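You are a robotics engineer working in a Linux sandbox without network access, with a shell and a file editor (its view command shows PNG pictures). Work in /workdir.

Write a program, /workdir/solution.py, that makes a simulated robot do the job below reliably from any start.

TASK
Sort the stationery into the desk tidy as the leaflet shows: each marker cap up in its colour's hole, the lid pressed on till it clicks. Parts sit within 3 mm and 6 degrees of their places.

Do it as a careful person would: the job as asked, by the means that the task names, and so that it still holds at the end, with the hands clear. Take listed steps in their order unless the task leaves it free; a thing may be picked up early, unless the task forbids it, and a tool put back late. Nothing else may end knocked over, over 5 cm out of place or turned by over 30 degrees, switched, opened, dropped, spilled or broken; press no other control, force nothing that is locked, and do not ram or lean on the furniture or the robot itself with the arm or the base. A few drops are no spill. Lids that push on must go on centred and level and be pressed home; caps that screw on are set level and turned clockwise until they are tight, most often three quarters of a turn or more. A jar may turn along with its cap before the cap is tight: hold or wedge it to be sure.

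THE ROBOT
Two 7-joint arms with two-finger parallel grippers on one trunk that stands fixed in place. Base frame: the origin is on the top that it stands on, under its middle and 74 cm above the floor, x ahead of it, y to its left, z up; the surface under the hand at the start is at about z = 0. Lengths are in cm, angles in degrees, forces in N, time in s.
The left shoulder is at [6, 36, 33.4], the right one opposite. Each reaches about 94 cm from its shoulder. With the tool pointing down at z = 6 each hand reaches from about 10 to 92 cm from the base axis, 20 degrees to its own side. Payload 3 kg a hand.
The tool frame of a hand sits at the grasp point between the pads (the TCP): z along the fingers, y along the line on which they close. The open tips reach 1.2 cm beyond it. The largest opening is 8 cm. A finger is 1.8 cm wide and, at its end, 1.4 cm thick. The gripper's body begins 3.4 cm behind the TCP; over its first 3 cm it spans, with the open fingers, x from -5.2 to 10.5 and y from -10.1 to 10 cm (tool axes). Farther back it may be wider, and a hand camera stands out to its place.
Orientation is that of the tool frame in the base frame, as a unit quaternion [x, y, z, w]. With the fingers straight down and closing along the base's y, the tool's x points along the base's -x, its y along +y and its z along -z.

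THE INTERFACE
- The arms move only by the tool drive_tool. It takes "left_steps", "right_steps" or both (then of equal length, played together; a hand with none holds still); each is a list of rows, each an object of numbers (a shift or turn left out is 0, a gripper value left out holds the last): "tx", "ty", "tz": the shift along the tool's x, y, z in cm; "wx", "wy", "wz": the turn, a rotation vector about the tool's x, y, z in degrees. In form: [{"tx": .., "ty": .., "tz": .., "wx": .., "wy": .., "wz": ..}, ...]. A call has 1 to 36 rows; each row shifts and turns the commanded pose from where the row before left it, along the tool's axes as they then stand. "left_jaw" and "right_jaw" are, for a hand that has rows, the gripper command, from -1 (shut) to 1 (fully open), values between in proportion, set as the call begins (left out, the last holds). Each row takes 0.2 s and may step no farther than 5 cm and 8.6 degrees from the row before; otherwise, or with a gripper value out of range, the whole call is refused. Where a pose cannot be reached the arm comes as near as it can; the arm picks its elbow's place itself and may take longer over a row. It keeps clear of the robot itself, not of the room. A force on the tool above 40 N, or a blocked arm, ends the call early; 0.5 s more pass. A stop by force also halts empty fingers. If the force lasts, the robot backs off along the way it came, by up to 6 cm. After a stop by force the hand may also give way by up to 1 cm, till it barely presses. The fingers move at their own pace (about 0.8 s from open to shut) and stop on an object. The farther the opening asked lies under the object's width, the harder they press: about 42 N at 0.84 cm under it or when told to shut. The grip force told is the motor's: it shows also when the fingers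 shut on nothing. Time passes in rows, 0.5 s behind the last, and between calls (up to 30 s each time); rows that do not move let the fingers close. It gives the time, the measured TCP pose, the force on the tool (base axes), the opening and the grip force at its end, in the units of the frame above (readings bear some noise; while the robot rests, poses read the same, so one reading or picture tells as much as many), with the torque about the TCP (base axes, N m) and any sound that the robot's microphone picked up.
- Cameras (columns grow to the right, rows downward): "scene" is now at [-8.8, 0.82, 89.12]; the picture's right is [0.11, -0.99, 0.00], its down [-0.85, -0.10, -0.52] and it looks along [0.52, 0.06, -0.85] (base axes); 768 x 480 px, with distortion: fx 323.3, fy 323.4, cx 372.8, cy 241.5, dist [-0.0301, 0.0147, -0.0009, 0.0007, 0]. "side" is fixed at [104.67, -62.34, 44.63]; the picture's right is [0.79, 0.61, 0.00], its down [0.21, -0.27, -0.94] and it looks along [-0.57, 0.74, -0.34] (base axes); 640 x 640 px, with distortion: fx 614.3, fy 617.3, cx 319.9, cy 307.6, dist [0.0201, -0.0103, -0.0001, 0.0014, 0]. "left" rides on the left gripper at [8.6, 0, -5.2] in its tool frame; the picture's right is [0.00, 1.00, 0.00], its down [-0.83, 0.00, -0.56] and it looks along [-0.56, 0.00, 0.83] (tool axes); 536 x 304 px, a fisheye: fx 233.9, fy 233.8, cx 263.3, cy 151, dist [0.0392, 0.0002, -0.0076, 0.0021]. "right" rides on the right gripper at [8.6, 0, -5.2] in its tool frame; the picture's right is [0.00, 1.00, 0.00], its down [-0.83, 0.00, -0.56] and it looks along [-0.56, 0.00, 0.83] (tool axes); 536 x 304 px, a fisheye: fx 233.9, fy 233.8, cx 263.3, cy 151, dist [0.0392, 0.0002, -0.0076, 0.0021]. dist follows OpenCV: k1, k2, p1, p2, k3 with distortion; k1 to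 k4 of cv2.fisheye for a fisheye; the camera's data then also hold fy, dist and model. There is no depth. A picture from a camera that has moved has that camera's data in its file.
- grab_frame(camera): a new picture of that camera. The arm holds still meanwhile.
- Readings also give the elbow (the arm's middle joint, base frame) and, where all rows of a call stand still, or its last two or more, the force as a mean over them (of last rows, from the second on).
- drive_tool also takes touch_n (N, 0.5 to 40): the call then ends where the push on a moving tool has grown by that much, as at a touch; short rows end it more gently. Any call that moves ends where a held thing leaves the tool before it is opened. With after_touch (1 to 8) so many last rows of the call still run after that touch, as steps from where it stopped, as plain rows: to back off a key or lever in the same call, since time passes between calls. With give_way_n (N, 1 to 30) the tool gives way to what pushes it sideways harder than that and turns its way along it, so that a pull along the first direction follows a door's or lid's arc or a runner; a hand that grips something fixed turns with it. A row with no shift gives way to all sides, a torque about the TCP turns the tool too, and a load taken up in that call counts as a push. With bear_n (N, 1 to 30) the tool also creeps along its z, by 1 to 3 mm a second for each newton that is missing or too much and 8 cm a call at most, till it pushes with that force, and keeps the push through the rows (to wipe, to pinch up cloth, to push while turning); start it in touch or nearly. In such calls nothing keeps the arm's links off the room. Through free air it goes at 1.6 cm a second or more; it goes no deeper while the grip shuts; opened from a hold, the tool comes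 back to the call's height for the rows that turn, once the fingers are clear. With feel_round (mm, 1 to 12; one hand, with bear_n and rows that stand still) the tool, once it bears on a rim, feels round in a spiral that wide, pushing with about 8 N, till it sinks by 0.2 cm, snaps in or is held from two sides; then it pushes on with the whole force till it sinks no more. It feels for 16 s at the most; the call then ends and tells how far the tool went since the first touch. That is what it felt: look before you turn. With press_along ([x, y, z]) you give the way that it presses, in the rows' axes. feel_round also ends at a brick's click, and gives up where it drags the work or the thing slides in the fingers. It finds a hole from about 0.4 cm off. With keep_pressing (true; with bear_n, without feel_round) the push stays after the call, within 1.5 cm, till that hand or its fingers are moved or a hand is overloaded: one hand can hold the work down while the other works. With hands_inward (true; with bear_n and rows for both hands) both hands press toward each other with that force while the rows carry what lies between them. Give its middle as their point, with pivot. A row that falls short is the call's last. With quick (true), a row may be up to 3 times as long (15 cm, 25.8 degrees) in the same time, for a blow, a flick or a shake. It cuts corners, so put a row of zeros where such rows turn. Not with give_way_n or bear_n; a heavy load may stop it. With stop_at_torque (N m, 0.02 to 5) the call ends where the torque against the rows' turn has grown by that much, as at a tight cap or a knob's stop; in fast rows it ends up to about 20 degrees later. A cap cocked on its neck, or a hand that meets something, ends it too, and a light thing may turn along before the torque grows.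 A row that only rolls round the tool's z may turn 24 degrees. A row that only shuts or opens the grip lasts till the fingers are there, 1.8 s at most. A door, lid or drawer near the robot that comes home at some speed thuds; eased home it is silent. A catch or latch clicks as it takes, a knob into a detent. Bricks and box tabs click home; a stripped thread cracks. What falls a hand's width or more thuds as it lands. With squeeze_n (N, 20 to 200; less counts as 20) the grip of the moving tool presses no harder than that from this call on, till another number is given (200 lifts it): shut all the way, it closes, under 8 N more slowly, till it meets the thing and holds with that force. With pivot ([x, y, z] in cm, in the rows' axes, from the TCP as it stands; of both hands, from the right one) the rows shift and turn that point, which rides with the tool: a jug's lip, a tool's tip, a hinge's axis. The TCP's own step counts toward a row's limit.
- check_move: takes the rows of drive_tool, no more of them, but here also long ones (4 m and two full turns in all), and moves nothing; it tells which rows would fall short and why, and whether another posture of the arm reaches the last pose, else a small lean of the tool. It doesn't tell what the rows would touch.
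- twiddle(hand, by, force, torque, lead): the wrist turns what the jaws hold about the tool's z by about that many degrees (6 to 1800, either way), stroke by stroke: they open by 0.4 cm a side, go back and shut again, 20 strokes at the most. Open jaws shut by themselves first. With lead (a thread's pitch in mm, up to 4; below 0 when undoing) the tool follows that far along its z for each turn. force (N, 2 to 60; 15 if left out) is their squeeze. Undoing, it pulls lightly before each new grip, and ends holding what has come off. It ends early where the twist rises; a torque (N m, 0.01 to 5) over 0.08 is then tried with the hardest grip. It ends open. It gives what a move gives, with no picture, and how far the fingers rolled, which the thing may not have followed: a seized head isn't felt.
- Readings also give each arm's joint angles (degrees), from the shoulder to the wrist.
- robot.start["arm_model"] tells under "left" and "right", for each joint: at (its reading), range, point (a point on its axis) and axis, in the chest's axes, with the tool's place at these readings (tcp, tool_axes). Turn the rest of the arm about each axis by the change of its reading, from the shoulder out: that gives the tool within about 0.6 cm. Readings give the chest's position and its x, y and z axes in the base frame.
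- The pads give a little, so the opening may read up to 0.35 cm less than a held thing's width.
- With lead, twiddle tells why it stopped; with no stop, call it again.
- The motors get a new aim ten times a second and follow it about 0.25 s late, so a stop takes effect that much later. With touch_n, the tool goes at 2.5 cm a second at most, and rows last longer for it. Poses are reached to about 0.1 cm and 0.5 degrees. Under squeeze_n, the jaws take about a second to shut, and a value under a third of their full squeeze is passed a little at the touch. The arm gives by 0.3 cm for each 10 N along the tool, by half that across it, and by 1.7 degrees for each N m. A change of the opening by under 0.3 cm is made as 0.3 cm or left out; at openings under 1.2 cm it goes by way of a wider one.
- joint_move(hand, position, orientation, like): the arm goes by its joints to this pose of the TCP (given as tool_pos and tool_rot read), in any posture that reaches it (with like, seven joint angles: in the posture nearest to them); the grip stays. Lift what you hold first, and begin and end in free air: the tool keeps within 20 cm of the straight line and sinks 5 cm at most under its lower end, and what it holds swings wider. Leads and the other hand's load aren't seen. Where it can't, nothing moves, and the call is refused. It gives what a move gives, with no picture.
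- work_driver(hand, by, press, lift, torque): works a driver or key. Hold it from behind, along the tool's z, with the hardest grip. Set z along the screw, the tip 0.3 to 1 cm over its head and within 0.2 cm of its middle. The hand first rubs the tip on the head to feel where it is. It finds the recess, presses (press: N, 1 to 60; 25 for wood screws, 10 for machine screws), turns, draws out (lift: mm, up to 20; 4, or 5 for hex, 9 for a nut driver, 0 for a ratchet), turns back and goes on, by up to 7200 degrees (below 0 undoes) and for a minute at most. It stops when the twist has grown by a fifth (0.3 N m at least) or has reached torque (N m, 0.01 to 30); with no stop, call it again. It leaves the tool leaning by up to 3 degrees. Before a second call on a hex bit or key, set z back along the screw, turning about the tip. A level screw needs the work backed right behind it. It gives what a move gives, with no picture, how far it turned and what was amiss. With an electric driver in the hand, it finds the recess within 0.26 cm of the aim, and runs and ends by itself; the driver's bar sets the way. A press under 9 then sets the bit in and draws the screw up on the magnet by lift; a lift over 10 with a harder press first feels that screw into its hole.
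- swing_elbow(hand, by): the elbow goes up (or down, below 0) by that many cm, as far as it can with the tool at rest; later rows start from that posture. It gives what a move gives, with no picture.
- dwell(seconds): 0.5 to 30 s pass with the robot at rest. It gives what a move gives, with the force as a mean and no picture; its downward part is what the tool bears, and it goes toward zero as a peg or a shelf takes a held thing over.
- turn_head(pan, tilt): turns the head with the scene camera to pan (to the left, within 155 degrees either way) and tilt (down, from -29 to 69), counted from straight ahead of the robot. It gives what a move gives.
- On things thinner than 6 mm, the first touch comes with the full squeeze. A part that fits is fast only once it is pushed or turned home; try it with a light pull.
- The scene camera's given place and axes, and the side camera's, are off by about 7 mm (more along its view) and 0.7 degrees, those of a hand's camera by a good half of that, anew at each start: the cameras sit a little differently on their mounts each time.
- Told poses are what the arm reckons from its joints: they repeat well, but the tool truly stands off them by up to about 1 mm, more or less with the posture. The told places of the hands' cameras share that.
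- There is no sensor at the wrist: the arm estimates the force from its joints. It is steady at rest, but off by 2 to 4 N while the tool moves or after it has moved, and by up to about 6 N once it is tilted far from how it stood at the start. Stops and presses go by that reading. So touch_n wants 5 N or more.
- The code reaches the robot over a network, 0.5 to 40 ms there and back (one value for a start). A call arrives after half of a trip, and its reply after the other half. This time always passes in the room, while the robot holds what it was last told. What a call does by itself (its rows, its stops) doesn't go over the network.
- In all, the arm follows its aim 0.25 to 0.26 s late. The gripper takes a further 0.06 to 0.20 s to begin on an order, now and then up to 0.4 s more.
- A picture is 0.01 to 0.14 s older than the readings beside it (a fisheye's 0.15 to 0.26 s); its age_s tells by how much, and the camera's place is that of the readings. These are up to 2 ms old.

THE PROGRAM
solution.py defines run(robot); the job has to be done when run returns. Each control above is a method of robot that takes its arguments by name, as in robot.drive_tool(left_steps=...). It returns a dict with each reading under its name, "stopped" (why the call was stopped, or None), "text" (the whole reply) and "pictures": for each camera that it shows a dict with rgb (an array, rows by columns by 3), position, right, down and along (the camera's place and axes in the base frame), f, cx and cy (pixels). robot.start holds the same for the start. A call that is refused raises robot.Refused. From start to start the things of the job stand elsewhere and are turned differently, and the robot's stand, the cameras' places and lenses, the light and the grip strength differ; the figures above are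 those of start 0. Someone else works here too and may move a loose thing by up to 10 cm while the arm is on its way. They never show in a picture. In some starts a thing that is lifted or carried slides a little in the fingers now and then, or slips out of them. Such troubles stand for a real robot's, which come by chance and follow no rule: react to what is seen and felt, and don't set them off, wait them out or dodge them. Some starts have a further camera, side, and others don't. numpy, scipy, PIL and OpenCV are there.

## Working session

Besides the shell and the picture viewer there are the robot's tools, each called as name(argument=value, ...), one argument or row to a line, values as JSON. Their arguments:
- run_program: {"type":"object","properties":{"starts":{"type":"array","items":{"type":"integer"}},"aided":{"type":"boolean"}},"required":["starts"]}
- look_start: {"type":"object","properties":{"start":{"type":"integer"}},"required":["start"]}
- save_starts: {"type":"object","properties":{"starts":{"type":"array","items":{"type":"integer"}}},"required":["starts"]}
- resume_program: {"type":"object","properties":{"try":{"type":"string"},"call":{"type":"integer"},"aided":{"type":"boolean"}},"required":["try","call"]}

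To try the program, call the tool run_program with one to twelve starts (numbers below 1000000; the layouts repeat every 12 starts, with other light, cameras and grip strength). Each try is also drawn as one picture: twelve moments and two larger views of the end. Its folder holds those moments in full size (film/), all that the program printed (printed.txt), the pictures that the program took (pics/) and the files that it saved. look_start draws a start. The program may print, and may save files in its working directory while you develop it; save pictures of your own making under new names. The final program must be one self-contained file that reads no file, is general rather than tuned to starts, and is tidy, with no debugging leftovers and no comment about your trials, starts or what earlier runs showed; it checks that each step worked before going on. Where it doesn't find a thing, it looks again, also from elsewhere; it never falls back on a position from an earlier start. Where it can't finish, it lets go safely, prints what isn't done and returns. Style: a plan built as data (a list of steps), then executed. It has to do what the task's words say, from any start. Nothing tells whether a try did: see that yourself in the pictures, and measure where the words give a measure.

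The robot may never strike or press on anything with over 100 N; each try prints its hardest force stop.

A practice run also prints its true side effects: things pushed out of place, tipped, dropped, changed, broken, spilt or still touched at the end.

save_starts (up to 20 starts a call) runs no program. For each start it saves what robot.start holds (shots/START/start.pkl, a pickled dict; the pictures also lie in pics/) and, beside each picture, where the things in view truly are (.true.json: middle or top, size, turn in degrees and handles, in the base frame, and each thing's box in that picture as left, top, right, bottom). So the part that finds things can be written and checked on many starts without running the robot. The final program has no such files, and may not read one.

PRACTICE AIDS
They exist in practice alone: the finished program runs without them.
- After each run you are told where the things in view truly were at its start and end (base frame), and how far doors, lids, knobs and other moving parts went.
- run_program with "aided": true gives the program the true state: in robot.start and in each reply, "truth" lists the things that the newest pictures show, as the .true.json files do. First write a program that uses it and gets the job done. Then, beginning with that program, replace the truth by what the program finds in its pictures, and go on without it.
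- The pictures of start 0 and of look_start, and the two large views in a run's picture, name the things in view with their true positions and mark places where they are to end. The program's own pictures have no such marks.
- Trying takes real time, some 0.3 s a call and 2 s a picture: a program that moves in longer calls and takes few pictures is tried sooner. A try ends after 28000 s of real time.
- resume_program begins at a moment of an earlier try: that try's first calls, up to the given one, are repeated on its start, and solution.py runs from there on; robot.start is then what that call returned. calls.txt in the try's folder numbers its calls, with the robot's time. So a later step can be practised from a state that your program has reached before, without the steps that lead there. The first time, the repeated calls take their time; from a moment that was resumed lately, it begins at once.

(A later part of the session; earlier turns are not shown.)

```bash
cd /workdir && python3 dev/build.py && wc -l solution.py src/*.py && cat dev/build.py && cat src/00_head.py src/10_geometry.py src/20_shapes.py
```

```text
1842 lines
  1841 solution.py
    16 src/00_head.py
   110 src/10_geometry.py
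   285 src/20_shapes.py
   554 src/25_vision.py
    75 src/30_chain.py
   107 src/35_hand.py
   129 src/40_plan.py
   556 src/50_job.py
  3673 total
import glob,sys
parts=[open(f).read().strip('\n') for f in sorted(glob.glob('/workdir/src/*.py'))]
s=parts[0]+'\n\n'+'\n\n\n'.join(parts[1:])+'\n'
if 'dev' in sys.argv: s+=open('/workdir/dev/wrap.py').read()
for a in sys.argv[1:]:
    if a.endswith('.py'): s+=open(a).read()
for a in sys.argv[1:]:
    if '=' in a: s=s.replace('#SETTINGS',a)
compile(s,'solution.py','exec'); open('/workdir/solution.py','w').write(s); print(len(s.split('\n')),'lines')
"""Sort the stationery into the desk tidy, in the order of the leaflet.

The hands' cameras find each thing by fitting a model of its edges and colours. Every step of PLAN is looked at,
picked up, lined up over its place, set down and looked at again; what isn't right is done over.
"""
import contextlib
import copy
import functools
import itertools
from dataclasses import dataclass

import cv2
import numpy as np
from scipy.optimize import linear_sum_assignment
from scipy.spatial.transform import Rotation


# ---------------------------------------------------------------- geometry (cm, degrees)

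X, Y, Z = np.eye(3)


def unit(v):
    v = np.asarray(v, float)
    return v / (np.linalg.norm(v, axis=-1, keepdims=True) + 1e-12)


def shift(x=0.0, y=0.0, z=0.0):
    T = np.eye(4)
    T[:3, 3] = x, y, z
    return T


def turn(axis, degrees):
    T = np.eye(4)
    T[:3, :3] = cv2.Rodrigues(np.radians(degrees) * np.asarray(axis, float))[0]
    return T


DOWN = turn(Y, 180)


def turning(a, b):
    """The shortest turn that takes one direction to another."""
    return frame(Rotation.align_vectors([b], [a])[0].as_matrix(), 0)


def frame(rotation, position):
    T = np.eye(4)
    T[:3, :3], T[:3, 3] = rotation, position
    return T


def inverse(T):
    return frame(T[:3, :3].T, -T[:3, :3].T @ T[:3, 3])


def apply(T, points):
    return np.asarray(points, float) @ T[:3, :3].T + T[:3, 3]


def rotation_vector(R):
    return Rotation.from_matrix(R[:3, :3]).as_rotvec()


def from_twist(twist):
    return frame(cv2.Rodrigues(np.array(twist[3:], float))[0], twist[:3])


def to_twist(T):
    return np.r_[T[:3, 3], rotation_vector(T)]


def gap(A, B):
    """Distance and angle between two poses."""
    twist = to_twist(inverse(A) @ B)
    return np.linalg.norm(twist[:3]), np.degrees(np.linalg.norm(twist[3:]))


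def blend(A, B, share):
    twist = to_twist(inverse(A) @ B)
    return A @ from_twist(twist * share)


def heading(T):
    return np.degrees(np.arctan2(T[1, 0], T[0, 0]))


def lean(T):
    return np.degrees(np.arccos(np.clip(T[2, 2], -1, 1)))


def box(x, y, z):
    """A box as (middle, half size); each extent is a pair, or a half size about zero."""
    span = np.array([(-e, e) if np.isscalar(e) else sorted(e) for e in (x, y, z)], float)
    return np.array([span.mean(1), (span[:, 1] - span[:, 0]) / 2])


def hidden(eye, points, boxes):
    """Which points lie behind one of the boxes, seen from the eye (all in the boxes' frame)."""
    way = points - eye
    way = np.where(np.abs(way) < 1e-9, 1e-9, way)[:, None]
    a = (boxes[:, 0] - boxes[:, 1] - eye) / way
    b = (boxes[:, 0] + boxes[:, 1] - eye) / way
    enter, leave = np.minimum(a, b).max(2), np.maximum(a, b).min(2)
    return ((enter < leave) & (leave > 0) & (enter < 1)).any(1)


def box_distance(points, boxes):
    """Signed distance of each point from the nearest box."""
    q = np.abs(points[:, None] - boxes[:, 0]) - boxes[:, 1]
    return (np.linalg.norm(np.maximum(q, 0), axis=2) + np.minimum(q.max(2), 0)).min(1)


def apart(one, other, pose):
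    """The least distance between two bodies, each as (boxes, points on their edges); the other has a pose in the first's frame."""
    return min(box_distance(apply(pose, other[1]), one[0]).min(), box_distance(apply(inverse(pose), one[1]), other[0]).min())


def box_edges(boxes, step=0.9):
    """Points along the edges of boxes."""
    points = []
    for (middle, half), axis, signs in itertools.product(boxes, range(3), itertools.product((1, -1), repeat=2)):
        along = np.linspace(-1, 1, 2 + int(2 * half[axis] / step))
        points.append(middle + half * np.roll(np.c_[along, np.tile(signs, (len(along), 1))], axis, 1))
    return np.unique(np.vstack(points).round(3), axis=0)
# ---------------------------------------------------------------- what the things look like

CONVEX, OUTLINE, CONCAVE, FLAT, SIDE, BAND = range(6)
BROAD = np.full(3, np.nan)  # the step across a face that is never too narrow to be told from its neighbour
SIGNS = list(itertools.product((1, -1), repeat=2))
COLOURS = ["wood", "brown", "paper", "frost", "white", "slate", "black", "soot", "pink", "lime", "red", "green", "blue"]


class Shape:
    """The edges, coloured spots and boxes of one kind of thing. Its origin is the middle of its foot."""

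    def __init__(self, turns, boxes, hides_itself=False, rests=(shift(),), reversible=False):
        self.turns, self.hides_itself, self.rests, self.reversible = turns, hides_itself, rests, reversible
        self.spins = [turn(Z, 360 / turns * k) for k in range(turns)]
        self.boxes = np.array(boxes)
        self.hull = box_edges(self.boxes)
        low, high = self.hull.min(0), self.hull.max(0)
        self.middle, self.half = (low + high) / 2, (high - low) / 2
        self.edges, self.spots, self.twins = np.zeros((0, 20)), np.zeros((0, 7)), []

    def attitudes(self):
        """All ways in which it may lie after a fall, each with its lowest point on the floor."""
        rings, poses = 10 if self.half.max() > 6 else 6, []
        for tilt in np.linspace(0, 180, rings + 1)[:1 + rings // (1 + self.reversible)]:
            count = max(1, 4 * round(rings * np.sin(np.radians(tilt)) / 2) // self.turns)
            poses += [turn(X, tilt) @ turn(Z, spin) @ shift(*-self.middle) for spin in np.arange(count) * 360 / self.turns / count]
        return [shift(z=-apply(pose, self.hull)[:, 2].min()) @ pose for pose in poses]

    def joined(self, parts):
        """This shape with others in it, each given with its pose, as one."""
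        whole = copy.copy(self)
        whole.hides_itself = self.hides_itself or bool(parts)
        for shape, pose in parts:
            ways = (shape.edges[:, 3:18].reshape(-1, 5, 3) @ pose[:3, :3].T).reshape(-1, 15)
            boxes = np.stack([apply(pose, shape.boxes[:, 0]), shape.boxes[:, 1] @ np.abs(pose[:3, :3]).T], 1)
            whole.edges = np.vstack([whole.edges, np.c_[apply(pose, shape.edges[:, :3]), ways, shape.edges[:, 18:]]])
            whole.boxes = np.vstack([whole.boxes, boxes])
        return whole

    def edge(self, point, way, one, other, kind, radius=0.0):
        """A point of an edge between two faces, each given as (normal, step across the face)."""
        self.edges = np.vstack([self.edges, np.r_[point, unit(way), unit(one[0]), one[1], unit(other[0]), other[1], kind, radius]])

    def line(self, a, b, one, other, kind=CONVEX, trim=0.3, radius=0.0, step=0.35):
        a, way = np.array(a, float), np.subtract(b, a)
        length = np.linalg.norm(way)
        count = max(1, int((length - 2 * trim) / max(step, length / 30)))
        for along in trim + (np.arange(count) + 0.5) / count * (length - 2 * trim):
            self.edge(a + way * along / length, way, one, other, kind, radius)

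    def rim(self, x, half_x, half_y, z, top, side, kind=CONVEX, out=1, up=1, trim=0.3):
        """A level rectangle of edges, between a face that looks up or down and walls that look out or in."""
        sense = 1 if kind == CONCAVE else -1
        for way, across, along in ((X, half_x, half_y), (-X, half_x, half_y), (Y, half_y, half_x), (-Y, half_y, half_x)):
            middle, half = np.array([x, 0, z]) + way * across, np.cross(Z, way) * along
            faces = (Z * up, sense * out * way * top), (out * way, sense * up * Z * side)
            self.line(middle - half, middle + half, *faces, kind, min(trim, 0.8 * along))

    def uprights(self, half_x, half_y, low, high, kind=CONVEX):
        for a, b in SIGNS:
            faces = (a * X, -2 * b * half_y * Y), (b * Y, -2 * a * half_x * X)
            self.line([a * half_x, b * half_y, low], [a * half_x, b * half_y, high], *faces, kind)

    def block(self, half_x, half_y, low, high, top=9.0):
        self.rim(0, half_x, half_y, high, min(top, 2 * half_x, 2 * half_y), high - low)
        self.rim(0, half_x, half_y, low, 2 * min(half_x, half_y), high - low, up=-1)
        if high - low > 1:
            self.uprights(half_x, half_y, low, high)

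    def paint(self, colour, xs, ys, zs, normal=Z):
        for point in itertools.product(xs, ys, zs):
            self.spots = np.vstack([self.spots, np.r_[point, normal, COLOURS.index(colour)]])


def walls(x, y, z, inner_x, inner_y):
    """Four boxes round an opening; all extents are pairs."""
    return [box((x[0], inner_x[0]), y, z), box((inner_x[1], x[1]), y, z),
            box(inner_x, (y[0], inner_y[0]), z), box(inner_x, (inner_y[1], y[1]), z)]


def base_shape():
    boxes = walls((-17, -6.5), (-6, 6), (1, 1.8), (-15.7, -7.9), (-3.9, 3.9))
    boxes += walls((-6.5, 17), (-6, 6), (1, 1.8), (-5.1, 15.5), (-4.7, 4.7))
    shape = Shape(1, boxes + [box(17, 6, (0, 1))], hides_itself=True)
    shape.block(17, 6, 0, 1.8, top=1.2)
    for x, half_x, half_y in ((-11.8, 3.9, 3.9), (5.2, 10.3, 4.7)):
        shape.rim(x, half_x, half_y, 1.8, 1.2, 0.8, out=-1)
        shape.rim(x, half_x, half_y, 1.0, 5, 0.8, CONCAVE, out=-1)
    shape.paint("wood", np.linspace(-15, 15, 7), (-5.3, 5.3), [1.8])
    return shape


def pot_shape():
    boxes = walls((-3.75, 3.75), (-3.75, 3.75), (0, 9), (-3.5, 3.5), (-3.5, 3.5)) + [box(3.5, 3.5, (0, 0.4))]
    shape = Shape(4, boxes, hides_itself=True)
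    shape.rim(0, 3.78, 3.78, 8.93, 7, 9, OUTLINE, trim=0.7)
    shape.rim(0, 3.73, 3.73, 0, 7, 9, OUTLINE, up=-1, trim=0.7)
    shape.rim(0, 3.48, 3.48, 8.93, 0.3, 9, out=-1, trim=0.7)
    shape.uprights(3.68, 3.68, 0.5, 8.3, OUTLINE)
    shape.paint("black", (-2, 0, 2), (-2, 0, 2), [0.5])
    shape.paint("black", (-3.5, 3.5), (-3.5, 3.5), (3, 6, 8.5), 0 * Z)
    return shape


def fallen_pot_shape():
    """The pot's outline, and its solid bottom where that is seen from outside or squarely through the mesh."""
    shape = Shape(4, pot_shape().boxes)
    shape.rim(0, 3.78, 3.78, 8.93, 7, 9, OUTLINE, trim=0.7)
    shape.rim(0, 3.75, 3.75, 0, 7, 9, OUTLINE, up=-1, trim=0.7)
    shape.uprights(3.7, 3.7, 0.5, 8.5, OUTLINE)
    for normal in (-0.7 * Z, 0.35 * Z):
        shape.paint("soot", (-2.6, 0, 2.6), (-2.6, 0, 2.6), [0.2], normal)
    shape.twins = [shift(z=4.5) @ turning(Z, way) @ shift(z=-4.5) for way in (X, Y, Z, -X, -Y, -Z)]
    return shape


HOLES = {"black": (-1.8, 1.8), "blue": (1.8, 1.8), "red": (-1.8, -1.8), "green": (1.8, -1.8)}


def grid_shape():
    shape = Shape(1, [box(3.9, 3.9, (2.2, 2.58)), box(3.25, 3.25, (0, 2.2)), box(0.46, 0.46, (2.58, 4.35))], hides_itself=True)
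    shape.block(3.9, 3.9, 2.2, 2.58)
    shape.rim(0, 3.25, 3.25, 0, 6, 2, up=-1, trim=0.8)
    for colour, (x, y) in HOLES.items():
        for count, angle in enumerate(np.radians(np.arange(0, 360, 22.5))):
            out = np.array([np.cos(angle), np.sin(angle), 0])
            for radius, inside, outside in ((1.5, 0.48, 0.5), (1.02, 1.0, 0.48)):
                shape.edge([x, y, 2.58] + radius * out, np.cross(Z, out), (Z, -inside * out), (Z, outside * out), FLAT)
            if count % 2:
                shape.paint(colour, [x + 1.26 * out[0]], [y + 1.26 * out[1]], [2.6])
    for x, y in ((3.4, 3.4), (3.2, 0), (0, 3.2)):
        shape.paint("white", {x, -x}, {y, -y}, [2.6])
    return shape


def fallen_grid_shape():
    """The grid with its underside."""
    shape = grid_shape()
    shape.uprights(3.25, 3.25, 0, 2.2)
    for (x, y), angle in itertools.product(HOLES.values(), np.radians(np.arange(0, 360, 30))):
        out = np.array([np.cos(angle), np.sin(angle), 0])
        shape.edge([x, y, 0] + 1.02 * out, np.cross(Z, out), (-Z, -out), (-Z, 0.5 * out), FLAT)
    shape.paint("white", (-2.6, 0, 2.6), [0], [0], -Z)
    shape.paint("black", (-1.8, 1.8), (-1.8, 1.8), [0], -Z)
    return shape


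def marker_shape(colour):
    boxes = [box(x, y, (0, 13.5)) for x, y in ((0.81, 0.3), (0.6, 0.6), (0.3, 0.81))]
    shape = Shape(16, boxes, rests=[shift(z=0.85) @ turn(X, -90) @ shift(z=-6.75)])
    free = (Z, BROAD), (Z, BROAD)
    for radius in (0.84, -0.84):
        shape.line(0.5 * Z, 12.8 * Z, *free, SIDE, radius=radius)
    for (z, radius, up), angle in itertools.product(((13.49, 0.73, Z), (0.07, 0.62, -Z)), np.radians(np.arange(0, 360, 22.5))):
        out = np.array([np.cos(angle), np.sin(angle), 0])
        shape.edge(z * Z + radius * out, np.cross(Z, out), (up, -out), (out, -up), OUTLINE)
    for z, side in itertools.product((1.19, 4.03, 6.59, 9.15), np.linspace(-0.55, 0.55, 6)):
        shape.edge(z * Z, Z, *free, BAND, side)
    for out in (X, Y, -X, -Y):
        shape.paint(colour, [0.7 * out[0]], [0.7 * out[1]], (5.0, 5.3, 5.6, 10.2, 10.8, 11.4, 12.0, 12.6), out)
        shape.paint("white", [0.7 * out[0]], [0.7 * out[1]], (2.2, 2.6, 3.0, 7.6, 7.9, 8.3), out)
    shape.paint(colour, (-0.2, 0.2), (-0.2, 0.2), [13.5])
    return shape


def case_shape():
    boxes = walls((-10.2, 10.2), (-4.6, 4.6), (0, 4.6), (-9.95, 9.95), (-4.35, 4.35)) + [box(9.95, 4.35, (0, 0.4))]
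    shape = Shape(2, boxes)
    shape.rim(0, 10.21, 4.6, 4.55, 9, 4, OUTLINE, trim=1.2)
    shape.rim(0, 10.19, 4.57, 0, 9, 4, OUTLINE, up=-1, trim=1.2)
    shape.paint("frost", np.linspace(-9, 9, 7), (-3.5, 0, 3.5), [2.3], 0 * Z)
    return shape


def lid_shape():
    shape = Shape(2, [box(10.55, 4.95, (0, 1.1)), box(3, 0.71, (1.1, 2.8))])
    shape.rim(0, 10.58, 4.97, 0.95, 9, 9, OUTLINE, trim=1.3)
    shape.rim(0, 10.58, 4.97, 0, 9, 9, OUTLINE, up=-1, trim=1.3)
    shape.rim(0, 3, 0.71, 2.69, 1.4, 1.5, OUTLINE, trim=0.6)
    shape.rim(0, 3, 0.71, 1.16, 1.4, 1.5, OUTLINE, up=-1, trim=0.6)
    shape.paint("frost", np.linspace(-9.5, 9.5, 7), (-3.8, 3.8), [1.1], 0 * Z)
    return shape


def divider_shape():
    """A plate with a light top edge, of which the corners and the part that stands out of the holder are described."""
    shape = Shape(2, [box(0.1, 4.25, (0, 3.9))], rests=[shift(z=0.5)])
    for a, b in SIGNS:
        shape.line([0.11 * a, 0, 3.88], [0.11 * a, 4.24 * b, 3.88], (a * X + 0.25 * Z, BROAD), (a * X, BROAD), trim=0.15)
        shape.line([0.11 * a, 4.24 * b, 1.3], [0.11 * a, 4.24 * b, 3.8], (a * X, BROAD), (b * Y, BROAD), OUTLINE, 0.1)
        for z, up in ((3.88, Z), (0, -Z)):
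            shape.edge([0.02 * a, 4.14 * b, z], X, (up, BROAD), (b * Y, BROAD), OUTLINE)
    shape.paint("black", [0], (-3.5, -1.7, 0, 1.7, 3.5), (1.8, 2.5, 3.2), 0 * Z)
    return shape


def fallen_divider_shape():
    shape = Shape(2, divider_shape().boxes, rests=[shift(z=0.1) @ turn(Y, 90) @ shift(z=-1.95)], reversible=True)
    for z, up in ((3.9, 1), (0, -1)):
        shape.rim(0, 0.1, 4.25, z, 0.2, 3.9, OUTLINE, up=up)
    shape.uprights(0.1, 4.25, 0, 3.9, OUTLINE)
    shape.paint("slate", [0], (-3.5, -1.7, 0, 1.7, 3.5), (0.7, 2.0, 3.2), 0 * Z)
    return shape


def memo_shape():
    shape = Shape(2, [box(2.55, 3.8, (0, 1.7))], reversible=True)
    shape.block(2.56, 3.81, 0, 1.69)
    shape.paint("pink", (-1.9, 0, 1.9), np.linspace(-3.1, 3.1, 5), [1.7])
    shape.paint("pink", (-1.5, 1.5), (-2.5, 2.5), [0.85], 0 * Z)
    return shape


def clip_shape(colour):
    """A foldback clip as it lies: the wedge toward -y, the wires toward +y."""
    shape = Shape(1, [box(2.05, (-3.55, -0.95), (0, 1.6)), box(1.0, (-0.95, 3.55), (0, 0.7))], reversible=True)
    ridge, lip, heel = np.array([0, -3.46, 1.65]), np.array([0, -0.92, 0.74]), np.array([0, -3.58, 0])
    slope, half, chin = np.cross(X, lip - ridge), 2.07 * X, lip - 0.3 * Z
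    shape.line(ridge - half, ridge + half, (slope, lip - ridge), (-Y, heel - ridge))
    shape.line(heel - half, heel + half, (-Z, 2 * Y), (-Y, ridge - heel))
    shape.line(lip - half, lip + half, (slope, BROAD), (Y, BROAD), OUTLINE)
    shape.line(chin - half, chin + half, (-Z, BROAD), (Y, BROAD), OUTLINE)
    for side in (1, -1):
        shape.line(ridge + side * half, lip + side * half, (slope, -side * 4 * X), (side * X, -0.7 * Z))
        shape.line(ridge + side * half, heel + side * half, (-Y, -side * 4 * X), (side * X, 1.5 * Y))
        wire = [(0.92, -0.9, 0.6), (0.4, 1.45, 0.4), (0.97, 2.6, 0.3), (0.85, 3.15, 0.25), (0.0, 3.5, 0.2)]
        for a, b in zip(wire, wire[1:]):
            shape.line(np.multiply(a, (side, 1, 1)), np.multiply(b, (side, 1, 1)), (Z, BROAD), (Z, BROAD), FLAT, 0.0)
    for y, z in ((-2.9, 1.45), (-2.2, 1.2), (-1.5, 0.95)):
        shape.paint(colour, (-1.5, -0.5, 0.5, 1.5), [y], [z], 0 * Z)
    return shape


def leaflet_shape():
    """The sheet on its stand, facing +x when upright, with the frames of its print."""
    shape = Shape(1, [box((-3, 0), 21, (0, 29.7))], rests=[shift(z=-0.6) @ turn(Y, -30)])
    for left, right, low, high in ((-21, 21, 0, 29.7), (-10.1, 10.1, 9.7, 18.5), (5.55, 19.4, 2.2, 7.0)):
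        corners = [(0, left, low), (0, right, low), (0, right, high), (0, left, high)]
        for a, b in zip(corners, corners[1:] + corners[:1]):
            across = 3 * unit(np.cross(X, np.subtract(b, a)))
            shape.line(a, b, (X, across), (X, -across), FLAT)
    shape.paint("paper", [0], (-20.5, -9, 3, 13, 20.5), (1.4, 8.5), X)
    shape.paint("brown", [0], (6, 7, 8.5, 9.7), (2.6, 6.6), X)
    return shape


SHAPES = {
    "base": base_shape(), "case": case_shape(), "lid": lid_shape(),
    "pot": pot_shape(), "grid": grid_shape(),
    "first memo block": memo_shape(), "second memo block": memo_shape(),
    **{colour + " marker": marker_shape(colour) for colour in HOLES},
    "pink clip": clip_shape("pink"), "green clip": clip_shape("lime"),
    "first divider": divider_shape(), "second divider": divider_shape(),
    "leaflet": leaflet_shape(), "holder": Shape(2, [box(3.4, 5, (0, 1.6))]),
}
FALLEN = {**SHAPES, "pot": fallen_pot_shape(), "grid": fallen_grid_shape(),
          "first divider": fallen_divider_shape(), "second divider": fallen_divider_shape()}


def fingers_shape():
    """The edges of the pads that a hand's own camera sees while its fingers stand wide open."""
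    shape = Shape(1, [box(0.9, 5.4, 0.9)])
    edges = [((0.88, 4.15, 0.905), (0.88, 4.85, 0.905)), ((0.88, 4.945, 0.8), (0.88, 4.945, -0.4)),
             ((0.63, 4.85, -0.6), (-0.67, 4.85, -0.6)), ((-0.82, 4.15, -0.635), (-0.82, 4.75, -0.635))]
    for side, ends in itertools.product((1, -1), edges):
        shape.line(*np.multiply(ends, (1, side, 1)), (X, BROAD), (X, BROAD), FLAT, 0.0, step=0.2)
    return shape


FINGERS = fingers_shape()


def hand_boxes(opening):
    """The gripper in its tool frame: fingers, body and camera."""
    boxes = [box(3.2, 10, (-10, -3.4)), box((-5.3, -3), 2.2, (-8.2, -4.2)), box(5, 5, (-24, -10)),
             box((3, 11), 1.6, (-8.6, -3.9))]
    for side in (1, -1):
        for inner, outer, z in ((0, 1.4, (-0.9, 1.2)), (0.4, 2.0, (-1.6, -0.9)), (0.8, 2.6, (-3.4, -1.6))):
            boxes.append(box(0.95, (side * (opening / 2 + inner), side * (opening / 2 + outer)), z))
    return np.array(boxes)


@functools.cache
def hand_body(opening):
    return hand_boxes(opening), box_edges(hand_boxes(opening))
```

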